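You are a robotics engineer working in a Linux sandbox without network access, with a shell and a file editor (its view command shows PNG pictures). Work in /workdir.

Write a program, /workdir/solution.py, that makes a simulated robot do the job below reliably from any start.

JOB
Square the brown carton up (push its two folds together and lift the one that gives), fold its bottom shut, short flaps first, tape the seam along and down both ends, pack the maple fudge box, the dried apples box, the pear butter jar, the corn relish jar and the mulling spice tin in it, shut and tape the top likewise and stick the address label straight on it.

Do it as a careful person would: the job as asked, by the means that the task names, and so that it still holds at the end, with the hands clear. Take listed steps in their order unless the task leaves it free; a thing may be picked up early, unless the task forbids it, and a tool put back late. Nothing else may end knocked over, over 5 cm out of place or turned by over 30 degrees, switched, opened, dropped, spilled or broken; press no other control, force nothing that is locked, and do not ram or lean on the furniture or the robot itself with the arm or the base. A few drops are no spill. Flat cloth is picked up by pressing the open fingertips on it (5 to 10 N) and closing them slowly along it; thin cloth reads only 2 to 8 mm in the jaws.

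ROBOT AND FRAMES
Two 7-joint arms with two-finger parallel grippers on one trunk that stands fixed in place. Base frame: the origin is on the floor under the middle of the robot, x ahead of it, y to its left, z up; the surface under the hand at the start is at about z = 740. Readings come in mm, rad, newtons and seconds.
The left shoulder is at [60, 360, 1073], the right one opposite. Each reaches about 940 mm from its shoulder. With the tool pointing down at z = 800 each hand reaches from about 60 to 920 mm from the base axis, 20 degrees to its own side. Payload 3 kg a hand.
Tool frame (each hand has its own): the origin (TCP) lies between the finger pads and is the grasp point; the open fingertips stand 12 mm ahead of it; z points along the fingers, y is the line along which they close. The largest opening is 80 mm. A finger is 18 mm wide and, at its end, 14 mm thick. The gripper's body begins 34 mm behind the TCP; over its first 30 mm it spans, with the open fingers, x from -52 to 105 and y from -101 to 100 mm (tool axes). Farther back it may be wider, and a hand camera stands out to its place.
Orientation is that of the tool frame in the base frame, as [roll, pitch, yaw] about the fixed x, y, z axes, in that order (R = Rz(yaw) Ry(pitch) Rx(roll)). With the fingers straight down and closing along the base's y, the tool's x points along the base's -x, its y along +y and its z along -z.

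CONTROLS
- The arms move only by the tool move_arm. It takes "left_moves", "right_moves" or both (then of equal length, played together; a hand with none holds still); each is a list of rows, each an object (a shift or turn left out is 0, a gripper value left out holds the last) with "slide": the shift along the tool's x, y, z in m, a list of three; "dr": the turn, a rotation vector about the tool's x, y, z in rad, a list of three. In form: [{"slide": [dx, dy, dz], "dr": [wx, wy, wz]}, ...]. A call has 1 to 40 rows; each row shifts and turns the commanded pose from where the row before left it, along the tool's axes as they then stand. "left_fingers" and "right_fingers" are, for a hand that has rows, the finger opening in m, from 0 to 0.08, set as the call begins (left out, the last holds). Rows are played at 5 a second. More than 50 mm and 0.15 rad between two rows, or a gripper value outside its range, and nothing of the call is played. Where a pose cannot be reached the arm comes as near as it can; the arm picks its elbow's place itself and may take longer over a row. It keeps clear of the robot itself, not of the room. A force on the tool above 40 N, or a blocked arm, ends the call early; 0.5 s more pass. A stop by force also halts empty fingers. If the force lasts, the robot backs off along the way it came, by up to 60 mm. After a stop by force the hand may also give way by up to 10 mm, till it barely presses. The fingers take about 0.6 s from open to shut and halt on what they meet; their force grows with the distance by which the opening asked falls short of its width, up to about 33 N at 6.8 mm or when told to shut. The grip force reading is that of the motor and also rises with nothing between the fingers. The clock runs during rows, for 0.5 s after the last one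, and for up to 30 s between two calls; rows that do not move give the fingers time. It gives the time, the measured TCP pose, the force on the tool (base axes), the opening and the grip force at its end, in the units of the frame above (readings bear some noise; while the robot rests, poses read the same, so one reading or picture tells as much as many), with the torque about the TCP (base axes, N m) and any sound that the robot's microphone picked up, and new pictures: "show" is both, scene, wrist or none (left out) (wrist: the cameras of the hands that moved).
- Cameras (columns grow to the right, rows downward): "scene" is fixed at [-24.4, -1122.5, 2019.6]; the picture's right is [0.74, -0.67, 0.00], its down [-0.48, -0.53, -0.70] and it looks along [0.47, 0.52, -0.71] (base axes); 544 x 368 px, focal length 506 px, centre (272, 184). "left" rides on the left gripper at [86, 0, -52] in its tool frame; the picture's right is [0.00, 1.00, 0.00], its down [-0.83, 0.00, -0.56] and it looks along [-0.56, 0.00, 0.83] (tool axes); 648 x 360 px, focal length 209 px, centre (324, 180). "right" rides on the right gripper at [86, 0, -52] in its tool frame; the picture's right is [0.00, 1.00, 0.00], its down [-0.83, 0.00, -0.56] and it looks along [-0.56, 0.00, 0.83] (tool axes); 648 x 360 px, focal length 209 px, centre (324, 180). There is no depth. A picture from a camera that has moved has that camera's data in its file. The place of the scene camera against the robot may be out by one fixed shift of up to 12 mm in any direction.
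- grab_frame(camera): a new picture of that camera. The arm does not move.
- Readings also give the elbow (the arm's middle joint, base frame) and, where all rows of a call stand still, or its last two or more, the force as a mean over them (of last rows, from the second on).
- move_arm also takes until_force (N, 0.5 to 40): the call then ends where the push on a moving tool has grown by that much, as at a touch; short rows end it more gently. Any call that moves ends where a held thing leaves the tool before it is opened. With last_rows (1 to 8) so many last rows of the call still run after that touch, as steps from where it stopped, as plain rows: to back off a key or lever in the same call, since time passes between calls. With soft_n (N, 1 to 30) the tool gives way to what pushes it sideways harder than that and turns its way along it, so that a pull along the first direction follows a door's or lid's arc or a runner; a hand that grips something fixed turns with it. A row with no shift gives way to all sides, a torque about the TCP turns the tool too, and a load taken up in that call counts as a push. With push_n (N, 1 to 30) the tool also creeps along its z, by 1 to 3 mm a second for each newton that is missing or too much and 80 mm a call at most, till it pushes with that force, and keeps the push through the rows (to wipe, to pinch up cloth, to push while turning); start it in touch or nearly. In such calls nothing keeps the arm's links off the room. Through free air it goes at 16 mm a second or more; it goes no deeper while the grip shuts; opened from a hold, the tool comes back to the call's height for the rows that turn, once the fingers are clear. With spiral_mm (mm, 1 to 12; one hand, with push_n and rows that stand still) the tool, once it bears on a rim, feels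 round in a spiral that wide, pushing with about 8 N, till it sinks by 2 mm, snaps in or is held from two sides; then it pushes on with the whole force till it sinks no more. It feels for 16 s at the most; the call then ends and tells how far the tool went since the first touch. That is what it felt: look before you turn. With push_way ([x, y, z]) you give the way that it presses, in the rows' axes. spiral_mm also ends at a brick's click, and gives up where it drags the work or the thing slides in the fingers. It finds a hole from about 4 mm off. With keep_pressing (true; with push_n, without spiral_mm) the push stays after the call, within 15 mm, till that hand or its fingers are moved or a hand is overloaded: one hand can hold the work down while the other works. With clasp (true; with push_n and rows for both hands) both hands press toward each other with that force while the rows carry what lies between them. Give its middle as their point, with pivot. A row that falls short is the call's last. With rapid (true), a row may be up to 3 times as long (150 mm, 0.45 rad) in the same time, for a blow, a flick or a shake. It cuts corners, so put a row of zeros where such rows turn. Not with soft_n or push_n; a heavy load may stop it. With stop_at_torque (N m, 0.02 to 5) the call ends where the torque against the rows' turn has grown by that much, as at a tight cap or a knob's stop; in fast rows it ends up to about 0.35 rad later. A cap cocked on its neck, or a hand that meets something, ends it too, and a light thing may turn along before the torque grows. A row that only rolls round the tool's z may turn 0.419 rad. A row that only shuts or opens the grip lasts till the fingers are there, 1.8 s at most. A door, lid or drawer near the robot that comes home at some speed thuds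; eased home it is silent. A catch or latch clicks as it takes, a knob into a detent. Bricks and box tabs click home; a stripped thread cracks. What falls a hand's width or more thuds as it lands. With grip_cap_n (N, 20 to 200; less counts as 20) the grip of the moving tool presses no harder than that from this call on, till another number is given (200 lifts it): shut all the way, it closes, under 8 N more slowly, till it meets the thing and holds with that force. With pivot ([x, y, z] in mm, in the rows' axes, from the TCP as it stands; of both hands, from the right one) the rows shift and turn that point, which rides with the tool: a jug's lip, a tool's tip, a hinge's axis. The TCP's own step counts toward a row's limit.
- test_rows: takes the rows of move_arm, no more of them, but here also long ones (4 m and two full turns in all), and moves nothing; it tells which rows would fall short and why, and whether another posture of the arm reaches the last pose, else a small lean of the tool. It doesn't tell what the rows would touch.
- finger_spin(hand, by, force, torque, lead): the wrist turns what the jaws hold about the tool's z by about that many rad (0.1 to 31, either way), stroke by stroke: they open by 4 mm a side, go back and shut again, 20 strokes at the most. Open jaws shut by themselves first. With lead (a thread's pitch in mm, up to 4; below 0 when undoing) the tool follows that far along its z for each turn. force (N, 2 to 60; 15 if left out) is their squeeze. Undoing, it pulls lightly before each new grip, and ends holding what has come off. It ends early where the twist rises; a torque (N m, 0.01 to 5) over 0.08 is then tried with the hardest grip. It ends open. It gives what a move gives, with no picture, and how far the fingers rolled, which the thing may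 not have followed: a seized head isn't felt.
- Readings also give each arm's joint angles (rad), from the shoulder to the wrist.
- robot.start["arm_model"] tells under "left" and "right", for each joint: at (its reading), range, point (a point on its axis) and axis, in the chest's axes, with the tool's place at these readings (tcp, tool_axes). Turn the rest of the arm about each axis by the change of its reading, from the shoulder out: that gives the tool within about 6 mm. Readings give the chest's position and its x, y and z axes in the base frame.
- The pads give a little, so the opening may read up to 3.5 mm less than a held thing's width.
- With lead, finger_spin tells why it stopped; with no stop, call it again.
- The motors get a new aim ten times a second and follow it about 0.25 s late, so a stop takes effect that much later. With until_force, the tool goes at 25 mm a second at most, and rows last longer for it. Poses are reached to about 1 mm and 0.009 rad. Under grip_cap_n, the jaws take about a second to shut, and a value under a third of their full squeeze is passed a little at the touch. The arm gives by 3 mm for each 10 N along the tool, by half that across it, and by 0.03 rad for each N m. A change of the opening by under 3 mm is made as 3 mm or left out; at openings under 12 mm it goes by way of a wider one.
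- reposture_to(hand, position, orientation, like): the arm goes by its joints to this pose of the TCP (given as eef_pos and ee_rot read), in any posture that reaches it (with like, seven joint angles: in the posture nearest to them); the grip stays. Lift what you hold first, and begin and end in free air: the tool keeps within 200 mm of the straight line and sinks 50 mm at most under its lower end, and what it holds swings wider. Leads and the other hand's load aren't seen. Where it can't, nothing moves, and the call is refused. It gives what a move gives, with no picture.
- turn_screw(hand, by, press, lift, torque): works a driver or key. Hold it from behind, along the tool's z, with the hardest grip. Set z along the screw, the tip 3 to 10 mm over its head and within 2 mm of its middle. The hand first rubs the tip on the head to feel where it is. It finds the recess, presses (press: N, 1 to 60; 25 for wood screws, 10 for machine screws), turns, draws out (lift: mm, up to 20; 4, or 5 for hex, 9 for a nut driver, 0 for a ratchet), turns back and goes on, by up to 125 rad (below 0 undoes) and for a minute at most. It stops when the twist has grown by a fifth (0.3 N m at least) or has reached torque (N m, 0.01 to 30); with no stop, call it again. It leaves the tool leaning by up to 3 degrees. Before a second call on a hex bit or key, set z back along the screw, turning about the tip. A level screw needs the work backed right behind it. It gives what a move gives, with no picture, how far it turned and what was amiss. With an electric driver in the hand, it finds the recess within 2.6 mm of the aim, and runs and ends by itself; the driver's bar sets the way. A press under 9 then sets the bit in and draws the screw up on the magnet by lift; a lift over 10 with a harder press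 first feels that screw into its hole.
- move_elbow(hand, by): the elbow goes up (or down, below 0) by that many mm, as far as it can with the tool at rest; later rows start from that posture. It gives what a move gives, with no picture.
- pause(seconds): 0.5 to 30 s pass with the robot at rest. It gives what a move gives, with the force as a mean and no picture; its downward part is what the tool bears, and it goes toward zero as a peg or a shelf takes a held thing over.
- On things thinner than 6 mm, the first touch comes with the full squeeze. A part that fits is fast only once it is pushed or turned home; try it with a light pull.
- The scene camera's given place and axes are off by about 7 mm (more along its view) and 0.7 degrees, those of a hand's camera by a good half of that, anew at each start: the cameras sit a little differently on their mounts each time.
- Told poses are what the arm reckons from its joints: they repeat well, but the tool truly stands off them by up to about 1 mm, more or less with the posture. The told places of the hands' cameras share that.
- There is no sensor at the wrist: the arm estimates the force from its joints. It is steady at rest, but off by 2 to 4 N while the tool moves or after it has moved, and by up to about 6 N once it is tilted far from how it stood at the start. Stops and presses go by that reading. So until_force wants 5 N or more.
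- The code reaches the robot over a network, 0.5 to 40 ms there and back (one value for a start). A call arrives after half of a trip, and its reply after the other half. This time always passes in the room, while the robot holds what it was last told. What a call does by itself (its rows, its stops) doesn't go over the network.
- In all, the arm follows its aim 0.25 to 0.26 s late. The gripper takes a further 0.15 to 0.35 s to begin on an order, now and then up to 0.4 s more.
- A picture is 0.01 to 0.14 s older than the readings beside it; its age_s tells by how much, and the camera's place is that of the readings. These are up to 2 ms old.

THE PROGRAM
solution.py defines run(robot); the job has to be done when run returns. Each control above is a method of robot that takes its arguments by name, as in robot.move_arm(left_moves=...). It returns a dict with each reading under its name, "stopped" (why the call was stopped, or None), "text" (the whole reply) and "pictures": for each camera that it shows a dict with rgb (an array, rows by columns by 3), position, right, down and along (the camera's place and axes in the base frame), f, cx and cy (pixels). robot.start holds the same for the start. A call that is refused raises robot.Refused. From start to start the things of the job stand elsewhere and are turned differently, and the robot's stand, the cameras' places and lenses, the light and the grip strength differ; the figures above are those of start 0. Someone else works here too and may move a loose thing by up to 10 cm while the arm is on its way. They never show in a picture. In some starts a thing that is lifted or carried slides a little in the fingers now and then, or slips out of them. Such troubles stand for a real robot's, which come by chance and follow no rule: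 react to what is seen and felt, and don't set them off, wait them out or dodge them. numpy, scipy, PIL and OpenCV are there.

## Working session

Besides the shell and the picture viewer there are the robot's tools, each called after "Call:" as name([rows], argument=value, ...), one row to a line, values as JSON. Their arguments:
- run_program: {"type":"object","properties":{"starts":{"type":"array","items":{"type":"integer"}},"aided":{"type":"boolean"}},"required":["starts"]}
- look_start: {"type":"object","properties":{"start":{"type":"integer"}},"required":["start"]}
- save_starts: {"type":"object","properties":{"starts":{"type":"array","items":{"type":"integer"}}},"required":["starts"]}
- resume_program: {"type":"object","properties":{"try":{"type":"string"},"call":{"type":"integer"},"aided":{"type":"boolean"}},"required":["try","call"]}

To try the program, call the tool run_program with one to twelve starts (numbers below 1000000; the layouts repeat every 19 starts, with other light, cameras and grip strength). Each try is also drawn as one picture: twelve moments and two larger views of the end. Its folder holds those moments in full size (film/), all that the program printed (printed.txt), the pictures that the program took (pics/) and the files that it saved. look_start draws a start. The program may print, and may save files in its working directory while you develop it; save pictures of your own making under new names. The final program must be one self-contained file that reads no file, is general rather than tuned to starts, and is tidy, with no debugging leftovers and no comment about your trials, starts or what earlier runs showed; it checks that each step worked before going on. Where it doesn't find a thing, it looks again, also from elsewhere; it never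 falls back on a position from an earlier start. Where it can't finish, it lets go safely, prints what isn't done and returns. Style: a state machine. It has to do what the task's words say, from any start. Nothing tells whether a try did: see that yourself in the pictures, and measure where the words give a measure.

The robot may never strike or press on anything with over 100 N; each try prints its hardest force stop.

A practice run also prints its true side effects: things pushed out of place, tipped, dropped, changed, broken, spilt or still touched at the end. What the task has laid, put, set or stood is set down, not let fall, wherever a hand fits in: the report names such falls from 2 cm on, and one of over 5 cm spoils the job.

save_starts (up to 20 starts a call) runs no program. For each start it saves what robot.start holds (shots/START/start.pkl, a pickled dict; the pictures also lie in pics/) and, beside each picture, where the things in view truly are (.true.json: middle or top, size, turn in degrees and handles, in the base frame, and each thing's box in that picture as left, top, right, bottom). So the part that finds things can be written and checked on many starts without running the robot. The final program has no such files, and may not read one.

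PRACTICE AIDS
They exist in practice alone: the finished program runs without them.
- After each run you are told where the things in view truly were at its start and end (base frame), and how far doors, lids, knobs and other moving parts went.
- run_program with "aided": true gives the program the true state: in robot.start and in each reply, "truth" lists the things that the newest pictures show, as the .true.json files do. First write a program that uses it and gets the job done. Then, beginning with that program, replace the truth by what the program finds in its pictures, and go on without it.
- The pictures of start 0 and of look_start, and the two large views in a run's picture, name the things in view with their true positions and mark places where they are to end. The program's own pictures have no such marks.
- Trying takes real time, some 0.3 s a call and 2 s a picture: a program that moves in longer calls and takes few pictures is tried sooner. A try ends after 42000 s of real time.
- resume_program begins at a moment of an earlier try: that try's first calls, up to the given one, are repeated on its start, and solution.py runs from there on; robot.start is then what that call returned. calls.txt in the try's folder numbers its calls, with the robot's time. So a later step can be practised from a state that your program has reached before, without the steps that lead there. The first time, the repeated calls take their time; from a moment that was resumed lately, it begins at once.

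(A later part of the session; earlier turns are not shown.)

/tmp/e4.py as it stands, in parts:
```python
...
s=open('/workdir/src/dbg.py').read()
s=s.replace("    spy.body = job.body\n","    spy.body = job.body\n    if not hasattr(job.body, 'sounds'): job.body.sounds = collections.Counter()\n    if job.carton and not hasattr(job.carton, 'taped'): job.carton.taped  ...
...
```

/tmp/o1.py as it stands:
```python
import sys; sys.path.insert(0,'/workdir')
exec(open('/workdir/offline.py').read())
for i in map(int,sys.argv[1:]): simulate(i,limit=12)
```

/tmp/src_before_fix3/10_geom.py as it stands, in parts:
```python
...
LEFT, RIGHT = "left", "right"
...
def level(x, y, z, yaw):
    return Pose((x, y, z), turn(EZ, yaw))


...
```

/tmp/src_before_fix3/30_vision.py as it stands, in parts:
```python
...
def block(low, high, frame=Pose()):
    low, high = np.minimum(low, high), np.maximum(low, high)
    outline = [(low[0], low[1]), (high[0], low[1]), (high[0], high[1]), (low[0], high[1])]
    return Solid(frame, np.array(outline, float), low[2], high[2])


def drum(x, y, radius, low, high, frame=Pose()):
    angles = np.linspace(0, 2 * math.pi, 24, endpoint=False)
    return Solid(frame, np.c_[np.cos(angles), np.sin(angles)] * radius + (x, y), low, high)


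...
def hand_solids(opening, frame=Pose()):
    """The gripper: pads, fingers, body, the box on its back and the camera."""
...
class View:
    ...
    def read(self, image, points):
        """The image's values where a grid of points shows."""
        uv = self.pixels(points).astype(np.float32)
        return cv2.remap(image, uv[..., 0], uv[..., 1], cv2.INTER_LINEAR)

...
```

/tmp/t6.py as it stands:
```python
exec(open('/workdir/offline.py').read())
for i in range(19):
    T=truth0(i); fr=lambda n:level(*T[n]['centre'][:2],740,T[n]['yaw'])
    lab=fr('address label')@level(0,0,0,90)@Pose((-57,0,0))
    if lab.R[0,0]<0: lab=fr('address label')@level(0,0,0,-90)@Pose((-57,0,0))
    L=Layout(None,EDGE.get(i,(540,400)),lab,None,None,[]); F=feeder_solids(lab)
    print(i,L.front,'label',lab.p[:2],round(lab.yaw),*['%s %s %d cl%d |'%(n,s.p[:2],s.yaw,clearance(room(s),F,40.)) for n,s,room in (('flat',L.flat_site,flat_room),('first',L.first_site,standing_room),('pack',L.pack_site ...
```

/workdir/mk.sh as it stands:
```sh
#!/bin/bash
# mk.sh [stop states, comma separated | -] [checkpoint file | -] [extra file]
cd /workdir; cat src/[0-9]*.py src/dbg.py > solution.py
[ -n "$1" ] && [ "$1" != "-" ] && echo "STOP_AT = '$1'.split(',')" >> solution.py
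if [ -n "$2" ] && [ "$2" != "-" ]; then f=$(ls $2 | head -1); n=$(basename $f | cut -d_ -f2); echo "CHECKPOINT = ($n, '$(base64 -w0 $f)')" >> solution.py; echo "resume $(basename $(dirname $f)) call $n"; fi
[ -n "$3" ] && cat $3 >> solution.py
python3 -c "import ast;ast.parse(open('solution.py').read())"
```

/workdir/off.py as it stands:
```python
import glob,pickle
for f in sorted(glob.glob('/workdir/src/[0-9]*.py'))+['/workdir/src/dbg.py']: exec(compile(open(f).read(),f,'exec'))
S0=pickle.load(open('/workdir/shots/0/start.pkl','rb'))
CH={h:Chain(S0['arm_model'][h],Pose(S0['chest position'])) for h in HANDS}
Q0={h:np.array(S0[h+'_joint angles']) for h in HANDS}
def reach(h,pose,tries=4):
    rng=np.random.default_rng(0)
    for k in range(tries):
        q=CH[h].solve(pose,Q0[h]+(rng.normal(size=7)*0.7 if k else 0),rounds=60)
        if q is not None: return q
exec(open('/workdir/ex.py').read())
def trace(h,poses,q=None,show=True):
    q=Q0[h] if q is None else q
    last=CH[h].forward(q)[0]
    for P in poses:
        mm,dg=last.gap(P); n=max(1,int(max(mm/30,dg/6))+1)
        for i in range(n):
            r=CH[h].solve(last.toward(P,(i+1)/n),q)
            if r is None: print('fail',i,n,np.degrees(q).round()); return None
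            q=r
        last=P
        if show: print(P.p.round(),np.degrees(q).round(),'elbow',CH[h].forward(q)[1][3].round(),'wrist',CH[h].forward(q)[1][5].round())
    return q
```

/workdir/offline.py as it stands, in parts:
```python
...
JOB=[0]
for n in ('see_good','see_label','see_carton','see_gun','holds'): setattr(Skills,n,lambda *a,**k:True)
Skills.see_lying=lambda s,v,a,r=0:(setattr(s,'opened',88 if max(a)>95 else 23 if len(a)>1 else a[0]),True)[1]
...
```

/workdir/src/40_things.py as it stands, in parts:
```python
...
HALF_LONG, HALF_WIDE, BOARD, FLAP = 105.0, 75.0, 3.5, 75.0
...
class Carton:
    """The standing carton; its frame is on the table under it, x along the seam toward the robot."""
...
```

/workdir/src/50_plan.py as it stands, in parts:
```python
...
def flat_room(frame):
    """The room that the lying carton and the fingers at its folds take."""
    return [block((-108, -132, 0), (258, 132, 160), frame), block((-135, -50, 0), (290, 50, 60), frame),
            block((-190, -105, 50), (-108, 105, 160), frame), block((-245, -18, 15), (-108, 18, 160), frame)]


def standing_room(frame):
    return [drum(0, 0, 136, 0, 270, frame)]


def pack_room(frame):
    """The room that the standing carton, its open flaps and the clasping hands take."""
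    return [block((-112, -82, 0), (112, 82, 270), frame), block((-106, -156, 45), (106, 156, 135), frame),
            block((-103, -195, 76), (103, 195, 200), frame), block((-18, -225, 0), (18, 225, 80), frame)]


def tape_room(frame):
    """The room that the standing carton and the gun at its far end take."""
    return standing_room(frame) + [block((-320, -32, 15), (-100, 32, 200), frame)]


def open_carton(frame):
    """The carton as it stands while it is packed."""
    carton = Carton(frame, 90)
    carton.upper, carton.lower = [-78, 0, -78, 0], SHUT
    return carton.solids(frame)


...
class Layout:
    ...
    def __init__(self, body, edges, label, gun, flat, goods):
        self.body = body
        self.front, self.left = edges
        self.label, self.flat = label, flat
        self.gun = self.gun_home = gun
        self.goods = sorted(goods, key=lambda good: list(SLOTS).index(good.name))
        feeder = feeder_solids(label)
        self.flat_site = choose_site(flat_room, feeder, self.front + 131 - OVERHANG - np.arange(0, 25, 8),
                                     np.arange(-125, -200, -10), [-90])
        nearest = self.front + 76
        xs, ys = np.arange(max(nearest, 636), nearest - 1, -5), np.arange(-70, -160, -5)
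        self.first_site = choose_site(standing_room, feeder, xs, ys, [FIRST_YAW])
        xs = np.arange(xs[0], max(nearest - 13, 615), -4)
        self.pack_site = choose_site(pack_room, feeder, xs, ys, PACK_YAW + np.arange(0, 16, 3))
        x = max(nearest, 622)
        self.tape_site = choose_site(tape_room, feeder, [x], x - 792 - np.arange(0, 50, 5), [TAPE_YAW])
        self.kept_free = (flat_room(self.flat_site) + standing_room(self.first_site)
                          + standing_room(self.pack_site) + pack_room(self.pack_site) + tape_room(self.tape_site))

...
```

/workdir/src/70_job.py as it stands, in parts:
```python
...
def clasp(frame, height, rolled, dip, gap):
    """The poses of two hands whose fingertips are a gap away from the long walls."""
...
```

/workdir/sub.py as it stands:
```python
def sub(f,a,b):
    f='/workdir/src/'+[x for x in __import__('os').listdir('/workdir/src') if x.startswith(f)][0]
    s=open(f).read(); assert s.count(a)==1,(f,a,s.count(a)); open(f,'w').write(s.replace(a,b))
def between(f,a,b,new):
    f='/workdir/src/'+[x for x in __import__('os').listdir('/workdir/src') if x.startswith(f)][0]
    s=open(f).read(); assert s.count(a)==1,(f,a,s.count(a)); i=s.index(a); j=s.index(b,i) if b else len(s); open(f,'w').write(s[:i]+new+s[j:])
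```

```bash
cd /workdir && cat > /tmp/e.py <<'E'
from sub import *
sub('50','''def standing_room(frame):
    return [drum(0, 0, 136, 0, 270, frame)]
''','''def standing_room(frame):
    return [block((-130, -105, 0), (130, 105, 270), frame)]


def turning_room(frame):
    return [drum(0, 0, 136, 0, 270, frame)]
''')
sub('50','return standing_room(frame) + [block((-320','return turning_room(frame) + [block((-320')
sub('50','''standing_room(self.first_site)
                          + standing_room(self.pack_site)''','''turning_room(self.first_site)
                          + turning_room(self.pack_site)''')
E
python3 /tmp/e.py; sed -i "s/'see_gun','holds')/'see_gun','holds','press_flaps')/" offline.py; python3 /tmp/t6.py | sed 's/\.//g; s/  */ /g; s/label.*| first/first/; s/| pack.*//' | grep -v "636 -70" | tr '\n' ';'; (python3 /tmp/o1.py 14 7 > /tmp/o_a.txt 2>&1 &  python3 /tmp/o1.py 6 17 > /tmp/o_b.txt 2>&1; wait); cat /tmp/o_a.txt /tmp/o_b.txt | grep -v " clear \|Rbody1-Lfing:9\|Rbody2-Lbody1:6" | cut -c1-150
```

```text
13 590 first [666 -70] 118 cl40 ;14 590 first [666 -70] 118 cl11 ;17 590 first [666 -70] 118 cl40 ;LAYOUT 14 [666. -70.] [654. -70.] [ 666. -136.]
  104 start_tape R[-9 61 11 49 87 65 113] UNREACH R16..R22/23 
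  105 start_tape R[-9 61 11 49 87 65 113] UNREACH R0..R0/1 
  140 run_tape L[-15 69 62 76 -1 61 -94]  Lfing-carton:5
  141 run_tape R[-11 12 21 116 110 57 51]  Lfing-carton:5
  142 run_tape R[-11 7 23 122 113 56 44]  Lfing-carton:5
  143 run_tape R[-9 0 24 130 119 56 34]  Lfing-carton:5
  144 run_tape R[-7 -5 26 135 124 55 27]  Lfing-carton:5
  145 run_tape R[-6 -9 28 139 129 54 19]  Lfing-carton:5
  146 run_tape R[-2 -15 40 153 153 56 -29]  Lfing-carton:5
  147 run_tape R[-35 13 76 156 160 66 -91] UNREACH R19..R28/32 Lfing-carton:5
  148 run_tape R[-35 13 75 156 159 66 -91]  Lfing-carton:5
  149 run_tape R[-34 15 73 155 158 66 -92]  Lfing-carton:5
  150 run_tape R[-31 18 69 155 157 66 -95]  Lfing-carton:5
  151 run_tape R[-28 23 64 154 155 67 -99]  Lfing-carton:5
  152 run_tape R[-25 28 59 153 153 68 -102]  Lfing-carton:5
  153 run_tape R[-63 23 95 149 148 49 -56]  Lfing-carton:5
  154 run_tape R[-66 28 97 147 144 43 -48]  Lfing-carton:5
  155 stow_gun R[-68 29 100 146 145 41 -48]  Lfing-carton:5
  156 stow_gun R[-64 86 104 100 155 -30 -57] UNREACH R16..R25/26 Lfing-carton:5
  158 stow_gun R[-12 37 -7 112 10 28 -17]  Lfing-carton:5
  159 stow_gun R[-21 47 1 95 3 36 -48]  Lfing-carton:5
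  160 stow_gun R[-21 50 1 94 3 35 -48]  Lfing-carton:5 Rheld-table:8
  161 stow_gun R[-21 50 1 94 3 35 -48]  Lfing-carton:5 Rheld-table:8
  162 stow_gun R[-21 40 1 97 3 41 -48]  Lfing-carton:5
  163 stow_gun R[-11 30 -10 101 7 39 -4]  Lfing-carton:5
  177 flip L[-11 65 38 79 48 59 -125] R[-8 37 8 114 90 67 -150]  Lcam-dri:-10
  178 flip L[-9 66 39 79 48 58 -125] R[-7 38 8 114 91 65 -150]  Lbracket-dri:-7
  179 flip L[-11 61 40 82 49 58 -123] R[-7 32 8 116 90 66 -147]  Lbracket-dri:2 Lcam-dri:4
  273 long_flaps R[-27 56 37 102 75 62 -148]  Rcam-table:9
  274 long_flaps L[36 34 -4 83 2 64 -63]  Rcam-table:9
  275 long_flaps L[3 39 14 106 67 51 -133]  Rcam-table:9
  276 long_flaps L[10 36 17 103 67 46 -123]  Rcam-table:9
  277 long_flaps L[18 21 6 106 36 49 -95]  Rcam-table:9
  278 long_flaps L[70 25 -35 122 -5 13 40]  Rcam-table:9
  298 start_tape R[-8 72 11 40 86 66 113] UNREACH R17..R22/23 Rbody1-card:-4
  299 start_tape R[-8 72 11 40 86 66 113] UNREACH R0..R0/1 Rbody1-card:-4
  300 start_tape R[-8 80 12 37 87 66 111] UNREACH R0..R1/4 Rbody1-card:-2
  301 start_tape R[-8 81 12 35 87 66 111]  Rbody1-card:5
  302 start_tape R[-9 76 13 43 88 66 108]  Rbody1-card:8
  334 run_tape L[-15 81 66 73 -13 59 -94]  Lfing-carton:5
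  335 run_tape R[-13 20 23 117 111 58 42]  Lfing-carton:5
  336 run_tape R[-13 15 25 123 116 58 35]  Lfing-carton:5
  337 run_tape R[-11 8 27 131 122 58 24]  Lfing-carton:5
  338 run_tape R[-10 4 28 136 127 58 16]  Lfing-carton:5
  339 run_tape R[-8 0 30 141 132 58 8]  Lfing-carton:5
  340 run_tape R[-2 0 38 153 154 64 -43]  Lfing-carton:5
  341 run_tape R[5 22 34 153 158 78 -94]  Lfing-carton:5
  342 run_tape R[5 22 33 153 157 77 -93]  Lfing-carton:5
  343 run_tape R[4 23 33 153 156 78 -94]  Lfing-carton:5
  344 run_tape R[5 25 32 152 155 79 -95]  Lfing-carton:5
  345 run_tape R[5 29 30 151 154 80 -97]  Lfing-carton:5
  346 run_tape R[6 33 29 149 153 81 -99]  Lfing-carton:5
  347 run_tape R[-5 12 37 151 149 67 -48]  Lfing-carton:5
  348 run_tape R[-7 9 37 149 146 65 -36]  Lfing-carton:5
  349 stow_gun R[-7 7 38 150 147 64 -34]  Lfing-carton:5
  350 stow_gun R[-30 17 18 124 97 74 38]  Lfing-carton:5
  351 stow_gun R[-16 37 -4 113 6 28 -14]  Lfing-carton:5
  352 stow_gun R[-25 47 4 95 -2 36 -46]  Lfing-carton:5
  353 stow_gun R[-25 50 4 94 -2 35 -46]  Lfing-carton:5 Rheld-table:8
  354 stow_gun R[-25 50 4 94 -2 35 -46]  Lfing-carton:5 Rheld-table:8
  355 stow_gun R[-25 40 5 97 -1 41 -46]  Lfing-carton:5
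  356 stow_gun R[-15 30 -5 101 4 39 -2]  Lfing-carton:5
  381 wipe L[37 54 7 68 -39 41 66] R[-31 44 30 100 51 63 -131]  Lbody1-Rtip:10 Lbody1-Rfing:11 Rtip-Lbody1:11
The parcel is done.
   t 906 calls 402 swivel 1 {}
LAYOUT 7 [636. -70.] [632. -70.] [ 622. -170.]
  134 start_tape R[-13 54 9 63 90 69 114] UNREACH R19..R25/26 
  170 run_tape L[-17 70 67 85 -6 53 -90]  Lfing-carton:5
  171 run_tape R[-12 4 17 127 110 63 50]  Lfing-carton:5
  172 run_tape R[-11 -1 18 132 113 62 44]  Lfing-carton:5
  173 run_tape R[-9 -9 20 140 118 61 35]  Lfing-carton:5
  174 run_tape R[-7 -14 22 145 123 60 29]  Lfing-carton:5
  175 run_tape R[-5 -19 24 149 127 59 22]  Lfing-carton:5
  176 run_tape R[0 -28 41 164 154 60 -22]  Lfing-carton:5
  177 run_tape R[113 -13 -73 166 161 69 -92]  Lfing-carton:5
  178 run_tape R[113 -13 -74 165 160 69 -91]  Lfing-carton:5
  179 run_tape R[114 -11 -75 165 159 70 -90]  Lfing-carton:5
  180 run_tape R[123 -6 -83 165 161 73 -87]  Lfing-carton:5
  181 run_tape R[144 -13 -107 164 158 74 -93]  Lfing-carton:5
  182 run_tape R[150 -21 -116 163 154 75 -99]  Lfing-carton:5
  183 run_tape R[102 -33 -74 158 147 46 -63]  Lfing-carton:5
  184 run_tape R[101 -38 -74 155 144 39 -55]  Lfing-carton:5
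  185 stow_gun R[99 -39 -71 155 145 37 -55]  Lfing-carton:5
  186 stow_gun R[106 -86 -76 109 161 -30 -60] UNREACH R16..R25/26 Lfing-carton:5
  188 stow_gun R[-11 37 -8 112 11 28 -17]  Lfing-carton:5
  189 stow_gun R[-23 65 -6 60 9 52 -31]  Lfing-carton:5
  190 stow_gun R[-23 68 -6 58 9 51 -31]  Lfing-carton:5 Rheld-table:8
  191 stow_gun R[-23 68 -6 58 9 51 -31]  Lfing-carton:5 Rheld-table:8
  192 stow_gun R[-23 58 -7 64 8 56 -31]  Lfing-carton:5
  193 stow_gun R[-15 34 -13 94 11 43 -6]  Lfing-carton:5
  194 stow_gun R[-38 41 10 103 24 16 -54]  Lfing-carton:5
  195 stow_gun R[-39 48 11 101 25 12 -56]  Lfing-carton:5
  196 stow_gun R[-39 49 11 100 25 11 -57]  Lfing-carton:5
  197 stow_gun R[-39 49 11 100 25 11 -57]  Lfing-carton:5
  198 stow_gun R[-35 58 6 81 22 21 -51]  Lfing-carton:5
  199 stow_gun R[-35 58 6 81 22 21 -51]  Lfing-carton:5
  200 stow_gun R[-34 50 5 85 21 25 -49]  Lfing-carton:5
  214 flip L[-10 56 30 94 62 59 42] R[-5 37 8 120 93 66 24]  Lbody3-feeder:11
  305 long_flaps R[-23 48 31 111 89 65 -156]  Rcam-table:9
  306 long_flaps L[47 32 -16 87 10 62 -73]  Rcam-table:9
  307 long_flaps L[14 39 0 103 69 61 -136]  Rcam-table:9
  308 long_flaps L[22 34 3 103 71 56 -127]  Rcam-table:9
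  309 long_flaps L[29 21 -7 105 41 55 -103]  Rcam-table:9
  310 long_flaps L[74 24 -39 126 6 10 25]  Rcam-table:9
  374 run_tape L[-15 76 64 83 -9 50 -93]  Lfing-carton:5
  375 run_tape R[-14 12 19 127 112 64 41]  Lfing-carton:5
  376 run_tape R[-13 7 20 133 115 64 35]  Lfing-carton:5
  377 run_tape R[-11 0 22 141 121 64 25]  Lfing-carton:5
  378 run_tape R[-9 -5 24 146 126 64 17]  Lfing-carton:5
  379 run_tape R[-7 -9 26 151 131 63 10]  Lfing-carton:5
  380 run_tape R[-1 -11 39 164 156 68 -39]  Lfing-carton:5
  381 run_tape R[1 18 37 163 158 83 -95]  Lfing-carton:5
  382 run_tape R[0 18 37 163 157 83 -94]  Lfing-carton:5
  383 run_tape R[0 19 36 162 156 83 -95]  Lfing-carton:5
  384 run_tape R[1 22 35 161 155 84 -97]  Lfing-carton:5
  385 run_tape R[1 26 32 160 153 86 -99]  Lfing-carton:5
  386 run_tape R[2 31 30 158 151 87 -102]  Lfing-carton:5
  387 run_tape R[-9 4 40 161 150 73 -46]  Lfing-carton:5
  388 run_tape R[-10 1 39 159 147 71 -34]  Lfing-carton:5
  389 stow_gun R[-10 -2 39 160 147 70 -31]  Lfing-carton:5
  390 stow_gun R[-32 12 14 131 94 79 37]  Lfing-carton:5
  391 stow_gun R[-15 37 -4 113 6 28 -14]  Lfing-carton:5
  392 stow_gun R[-26 65 -2 60 4 52 -29]  Lfing-carton:5
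  393 stow_gun R[-26 68 -2 59 4 51 -29]  Lfing-carton:5 Rheld-table:8
  394 stow_gun R[-26 68 -2 59 4 51 -29]  Lfing-carton:5 Rheld-table:8
  395 stow_gun R[-26 58 -2 64 4 56 -29]  Lfing-carton:5
  396 stow_gun R[-19 34 -8 94 7 42 -4]  Lfing-carton:5
  397 stow_gun R[-42 41 13 104 18 15 -49]  Lfing-carton:5
  398 stow_gun R[-42 49 14 101 18 11 -51]  Lfing-carton:5
  399 stow_gun R[-42 50 14 100 18 10 -51]  Lfing-carton:5
  400 stow_gun R[-42 50 14 100 18 10 -51]  Lfing-carton:5
  401 stow_gun R[-38 59 10 82 15 20 -47]  Lfing-carton:5
  402 stow_gun R[-38 59 10 82 15 20 -47]  Lfing-carton:5
  403 stow_gun R[-37 50 9 85 15 24 -45]  Lfing-carton:5
  421 wipe L[29 41 13 94 -41 20 44] R[1 18 0 136 105 55 -152]  Lbody1-Rtip:10 Lbody1-Rfing:11 Rtip-Lbody1:11
The parcel is done.
   t 971 calls 442 swivel 0 {}
LAYOUT 6 [636. -70.] [620. -70.] [ 622. -170.]
  126 start_tape R[-14 54 11 63 89 69 114] UNREACH R19..R25/26 
  162 run_tape L[-17 70 67 85 -6 53 -90]  Lfing-carton:5
  163 run_tape R[-14 4 19 126 110 62 50]  Lfing-carton:5
  164 run_tape R[-13 -1 20 132 113 62 44]  Lfing-carton:5
  165 run_tape R[-11 -9 22 140 118 61 35]  Lfing-carton:5
  166 run_tape R[-9 -15 24 145 123 60 29]  Lfing-carton:5
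  167 run_tape R[-7 -19 26 150 128 59 22]  Lfing-carton:5
  168 run_tape R[-2 -29 43 164 154 60 -21]  Lfing-carton:5
  169 run_tape R[113 -13 -73 166 161 69 -92]  Lfing-carton:5
  170 run_tape R[113 -13 -74 165 160 69 -91]  Lfing-carton:5
  171 run_tape R[114 -11 -75 165 159 70 -90]  Lfing-carton:5
  172 run_tape R[123 -6 -83 165 161 73 -87]  Lfing-carton:5
  173 run_tape R[144 -13 -107 164 158 74 -93]  Lfing-carton:5
  174 run_tape R[150 -21 -116 163 154 75 -99]  Lfing-carton:5
  175 run_tape R[102 -33 -74 158 147 46 -63]  Lfing-carton:5
  176 run_tape R[101 -38 -74 155 144 39 -55]  Lfing-carton:5
  177 stow_gun R[99 -39 -71 155 145 37 -55]  Lfing-carton:5
  178 stow_gun R[106 -86 -76 109 161 -30 -60] UNREACH R16..R25/26 Lfing-carton:5
  180 stow_gun R[-12 37 -7 113 10 28 -16]  Lfing-carton:5
  181 stow_gun R[-23 64 -3 63 5 51 -37]  Lfing-carton:5
  182 stow_gun R[-23 67 -2 61 5 50 -37]  Lfing-carton:5 Rheld-table:8
  183 stow_gun R[-23 67 -2 61 5 50 -37]  Lfing-carton:5 Rheld-table:8
  184 stow_gun R[-23 57 -3 66 5 55 -37]  Lfing-carton:5
  185 stow_gun R[-15 34 -11 94 9 42 -5]  Lfing-carton:5
  192 flip L[-1 74 40 62 36 71 -119] R[-4 25 -3 137 106 69 -161]  Lbracket-feeder:1 Lcam-feeder:5
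  193 flip L[0 74 41 63 36 69 -119] R[-2 26 -2 135 108 68 -161]  Lbracket-feeder:7
  288 long_flaps R[-24 49 32 109 82 67 -153]  Rcam-table:9
  289 long_flaps L[38 28 -4 92 2 60 -62]  Rcam-table:9
  290 long_flaps L[6 34 11 113 72 51 -138]  Rcam-table:9
  291 long_flaps L[14 31 14 109 73 45 -127]  Rcam-table:9
  292 long_flaps L[20 16 4 113 39 47 -97]  Rcam-table:9
  293 long_flaps L[70 21 -35 127 -18 13 51]  Rcam-table:9
  349 run_tape L[-19 85 72 83 -24 53 -85]  Lfing-carton:5
  350 run_tape R[-16 12 21 127 111 64 41]  Lfing-carton:5
  351 run_tape R[-15 7 22 133 115 64 34]  Lfing-carton:5
  352 run_tape R[-13 0 24 141 121 64 25]  Lfing-carton:5
  353 run_tape R[-11 -5 26 146 126 64 17]  Lfing-carton:5
  354 run_tape R[-9 -9 28 151 131 64 10]  Lfing-carton:5
  355 run_tape R[-3 -11 41 164 156 68 -38]  Lfing-carton:5
  356 run_tape R[-1 18 39 163 158 83 -95]  Lfing-carton:5
  357 run_tape R[-1 18 38 162 157 83 -95]  Lfing-carton:5
  358 run_tape R[-1 19 37 162 156 83 -96]  Lfing-carton:5
  359 run_tape R[-1 22 36 161 154 84 -97]  Lfing-carton:5
  360 run_tape R[0 27 34 160 152 85 -100]  Lfing-carton:5
  361 run_tape R[1 31 31 158 150 87 -102]  Lfing-carton:5
  362 run_tape R[-11 4 42 161 150 73 -47]  Lfing-carton:5
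  363 run_tape R[-12 1 41 159 147 71 -34]  Lfing-carton:5
  364 stow_gun R[-12 -2 41 160 147 70 -31]  Lfing-carton:5
  365 stow_gun R[-33 13 15 131 94 79 36]  Lfing-carton:5
  366 stow_gun R[-17 37 -3 113 5 28 -13]  Lfing-carton:5
  367 stow_gun R[-26 64 1 63 1 51 -35]  Lfing-carton:5
  368 stow_gun R[-26 67 1 61 0 50 -36]  Lfing-carton:5 Rheld-table:8
  369 stow_gun R[-26 67 1 61 0 50 -36]  Lfing-carton:5 Rheld-table:8
  370 stow_gun R[-26 57 2 66 1 55 -35]  Lfing-carton:5
  371 stow_gun R[-19 34 -6 94 5 42 -3]  Lfing-carton:5
  388 wipe L[28 42 14 94 -42 20 45] R[1 18 0 136 105 55 -152]  Lbody1-Rtip:10 Lbody1-Rfing:11 Rtip-Lbody1:11
The parcel is done.
   t 919 calls 409 swivel 0 {}
LAYOUT 17 [666. -70.] [658. -70.] [ 666. -126.]
  117 start_tape R[-8 61 12 50 87 64 113] UNREACH R16..R22/23 
  118 start_tape R[-8 61 12 50 87 64 113] UNREACH R0..R0/1 
  153 run_tape L[-16 68 61 77 0 61 -96]  Lfing-carton:5
  154 run_tape R[-11 12 22 116 110 56 51]  Lfing-carton:5
  155 run_tape R[-10 7 23 122 114 55 44]  Lfing-carton:5
  156 run_tape R[-8 1 25 129 120 54 34]  Lfing-carton:5
  157 run_tape R[-6 -4 27 134 125 54 26]  Lfing-carton:5
  158 run_tape R[-5 -8 28 138 130 53 18]  Lfing-carton:5
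  159 run_tape R[-1 -14 41 152 154 55 -30]  Lfing-carton:5
  160 run_tape R[-35 17 76 155 160 64 -95] UNREACH R15..R26/32 Lfing-carton:5
  161 run_tape R[-35 17 75 154 159 64 -94]  Lfing-carton:5
  162 run_tape R[-34 19 73 154 158 64 -95]  Lfing-carton:5
  163 run_tape R[-31 21 69 153 157 65 -98]  Lfing-carton:5
  164 run_tape R[-27 26 64 153 156 66 -101]  Lfing-carton:5
  165 run_tape R[-24 30 60 152 154 68 -104]  Lfing-carton:5
  166 run_tape R[-59 27 92 148 149 47 -60]  Lfing-carton:5
  167 run_tape R[-62 32 94 145 146 41 -53]  Lfing-carton:5
  168 stow_gun R[-64 32 97 145 147 39 -52]  Lfing-carton:5
  169 stow_gun R[-63 89 107 102 145 -30 -48] UNREACH R19..R25/26 Lfing-carton:5
  171 stow_gun R[-12 37 -7 112 10 28 -17]  Lfing-carton:5
  172 stow_gun R[-21 47 1 95 3 36 -48]  Lfing-carton:5
  173 stow_gun R[-22 50 1 94 3 35 -48]  Lfing-carton:5 Rheld-table:8
  174 stow_gun R[-22 50 1 94 3 35 -48]  Lfing-carton:5 Rheld-table:8
  175 stow_gun R[-21 40 1 97 3 41 -48]  Lfing-carton:5
  176 stow_gun R[-11 30 -9 101 7 39 -4]  Lfing-carton:5
  285 long_flaps R[-23 49 32 110 95 61 -159]  Rcam-table:9
  286 long_flaps L[34 36 -2 79 1 65 -75]  Rcam-table:9
  287 long_flaps L[0 48 15 90 51 62 -128]  Rcam-table:9
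  288 long_flaps L[7 42 19 93 54 57 -121]  Rcam-table:9
  289 long_flaps L[14 29 8 94 31 59 -102]  Rcam-table:9
  290 long_flaps L[58 24 -25 122 4 10 17]  Rcam-table:9
  310 start_tape R[-7 72 12 40 86 65 113] UNREACH R17..R22/23 Rbody1-card:-4
  311 start_tape R[-7 72 12 40 86 65 113] UNREACH R0..R0/1 Rbody1-card:-4
  312 start_tape R[-7 79 12 38 87 65 110] UNREACH R0..R1/4 Rbody1-card:-2
  313 start_tape R[-7 80 12 36 87 65 111]  Rbody1-card:5
  314 start_tape R[-8 76 13 43 88 65 107]  Rbody1-card:8
  346 run_tape L[-15 77 62 75 -7 58 -97]  Lfing-carton:5
  347 run_tape R[-13 20 24 117 112 57 42]  Lfing-carton:5
  348 run_tape R[-12 15 25 123 116 57 34]  Lfing-carton:5
  349 run_tape R[-10 9 27 130 123 57 23]  Lfing-carton:5
  350 run_tape R[-9 4 29 136 128 57 15]  Lfing-carton:5
  351 run_tape R[-7 1 30 140 133 57 7]  Lfing-carton:5
  352 run_tape R[-1 1 38 152 155 63 -44]  Lfing-carton:5
  353 run_tape R[6 22 34 152 159 77 -94]  Lfing-carton:5
  354 run_tape R[6 22 33 152 158 77 -94]  Lfing-carton:5
  355 run_tape R[6 23 33 152 157 77 -94]  Lfing-carton:5
  356 run_tape R[6 25 32 151 157 78 -95]  Lfing-carton:5
  357 run_tape R[7 29 30 150 155 80 -97]  Lfing-carton:5
  358 run_tape R[8 33 29 148 154 81 -99]  Lfing-carton:5
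  359 run_tape R[-4 13 37 149 151 67 -49]  Lfing-carton:5
  360 run_tape R[-6 10 37 148 148 64 -37]  Lfing-carton:5
  361 stow_gun R[-6 8 38 148 148 64 -35]  Lfing-carton:5
  362 stow_gun R[-29 17 19 125 98 73 37]  Lfing-carton:5
  363 stow_gun R[-16 37 -4 113 6 28 -14]  Lfing-carton:5
  364 stow_gun R[-25 47 4 95 -2 36 -46]  Lfing-carton:5
  365 stow_gun R[-25 50 4 94 -2 35 -46]  Lfing-carton:5 Rheld-table:8
  366 stow_gun R[-25 50 4 94 -2 35 -46]  Lfing-carton:5 Rheld-table:8
  367 stow_gun R[-25 40 5 97 -1 41 -46]  Lfing-carton:5
  368 stow_gun R[-15 30 -5 101 4 39 -2]  Lfing-carton:5
  385 wipe L[24 42 13 93 -36 18 35] R[-4 23 11 127 106 48 -150]  Lbody1-Rtip:10 Lbody1-Rfing:11 Rtip-Lbody1:11
The parcel is done.
   t 907 calls 406 swivel 1 {}
```

```bash
cd /workdir && grep -n "def _parts" -A10 fake.py | cut -c1-220; cat > /tmp/t7.py <<'E'
exec(open('/workdir/offline.py').read())
F=level(0,0,740,0); low,dip=104,16; high=114.7-1.75-low+0
c=Carton(F,90); high=c.top-BOARD/2-low
for rolled in list(range(100,181,10))+[181]:
    h=np.interp(rolled,(0,40,100,180,181),(low+40,190,180,high+40,high))
    P=clasp(F,h,min(rolled,180),-dip,-4)[LEFT]
    pts=hand_solids(80,P)[-1].corners-(0,0,740)
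    body=np.vstack([s.corners for s in hand_solids(80,P)[6:8]])-(0,0,740)
    print(rolled,'cam',pts.min(0),pts.max(0),'body',body.min(0),body.max(0))
E
python3 /tmp/t7.py
```

```text
4:def _parts(w):
5-    h=w/2
6-    return [((-10,h,-12),(10,h+15,12)),((-10,-h-15,-12),(10,-h,12)),((-10,h,-37),(10,h+26,-12)),((-10,-h-26,-37),(10,-h,-12)),
7-      ((-17,-102,-58),(17,102,-37)),((-25,-102,-80),(25,102,-58)),((-31,-102,-102),(31,102,-80)),((-52,-15,-82),(-28,15,-48)),((75,-16,-88),(112,16,-52)),((30,-16,-106),(100,16,-80))]
8-PN=['tip','tip','fing','fing','body1','body2','body3','black','cam','bracket']
9-def _pts(lo,hi,s=9):
10-    ax=[np.linspace(a,b,max(2,int((b-a)/s)+1)) for a,b in zip(lo,hi)]
11-    g=np.array(list(itertools.product(*ax))); on=((g==lo)|(g==hi)).any(1); return g[on]
12-_C={}
13-def hand_pts(w):
14-    w=round(w)
100 cam [  86. -170.  180.] [ 141. -108.  220.] body [ -28. -195.   78.] [  78. -118.  291.]
110 cam [  79. -170.  188.] [ 137. -108.  236.] body [ -45. -195.   73.] [  92. -118.  290.]
120 cam [  70. -170.  197.] [ 129. -108.  249.] body [ -60. -195.   72.] [ 104. -118.  284.]
130 cam [  58. -170.  204.] [ 118. -108.  261.] body [ -74. -195.   73.] [ 112. -118.  276.]
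140 cam [  45. -170.  210.] [ 102. -108.  269.] body [ -85. -195.   77.] [ 117. -118.  264.]
150 cam [  31. -170.  214.] [  84. -108.  273.] body [ -94. -195.   84.] [ 119. -118.  248.]
160 cam [  16. -170.  216.] [  63. -108.  274.] body [ -99. -195.   92.] [ 117. -118.  229.]
170 cam [  -0. -170.  215.] [  40. -108.  270.] body [-102. -195.  101.] [ 111. -118.  207.]
180 cam [ -16. -170.  212.] [  16. -108.  262.] body [-102. -195.  112.] [ 102. -118.  183.]
181 cam [ -16. -170.  172.] [  16. -108.  222.] body [-102. -195.   72.] [ 102. -118.  143.]
```

```bash
cd /workdir && cat > /tmp/e.py <<'E'
from sub import *
sub('50','''def open_carton(frame):''','''def clasp_room(frame):
    """The room that the left hand's camera takes when the taped carton is clasped."""
    return [block((-25, -262, 0), (85, -80, 80), frame)]


def open_carton(frame):''')
sub('50','''        self.kept_free = (flat_room(self.flat_site) + turning_room(self.first_site)
                          + turning_room(self.pack_site) + pack_room(self.pack_site) + tape_room(self.tape_site))''','''        self.kept_free = (flat_room(self.flat_site) + turning_room(self.first_site)
                          + tape_room(self.tape_site) + clasp_room(self.tape_site)
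                          + turning_room(self.pack_site) + pack_room(self.pack_site))''')
sub('50','''    return [block((-112, -82, 0), (112, 82, 270), frame), block((-106, -156, 45), (106, 156, 135), frame),
            block((-103, -195, 76), (103, 195, 200), frame), block((-18, -225, 0), (18, 225, 80), frame)]''','''    return [block((-112, -82, 0), (112, 82, 270), frame), block((-106, -156, 45), (106, 156, 135), frame),
            block((-103, -195, 76), (103, 195, 200), frame), block((-18, -225, 0), (18, 225, 80), frame)]''')
E
python3 /tmp/e.py; ./mk.sh - -
```

```text
(no output)
```

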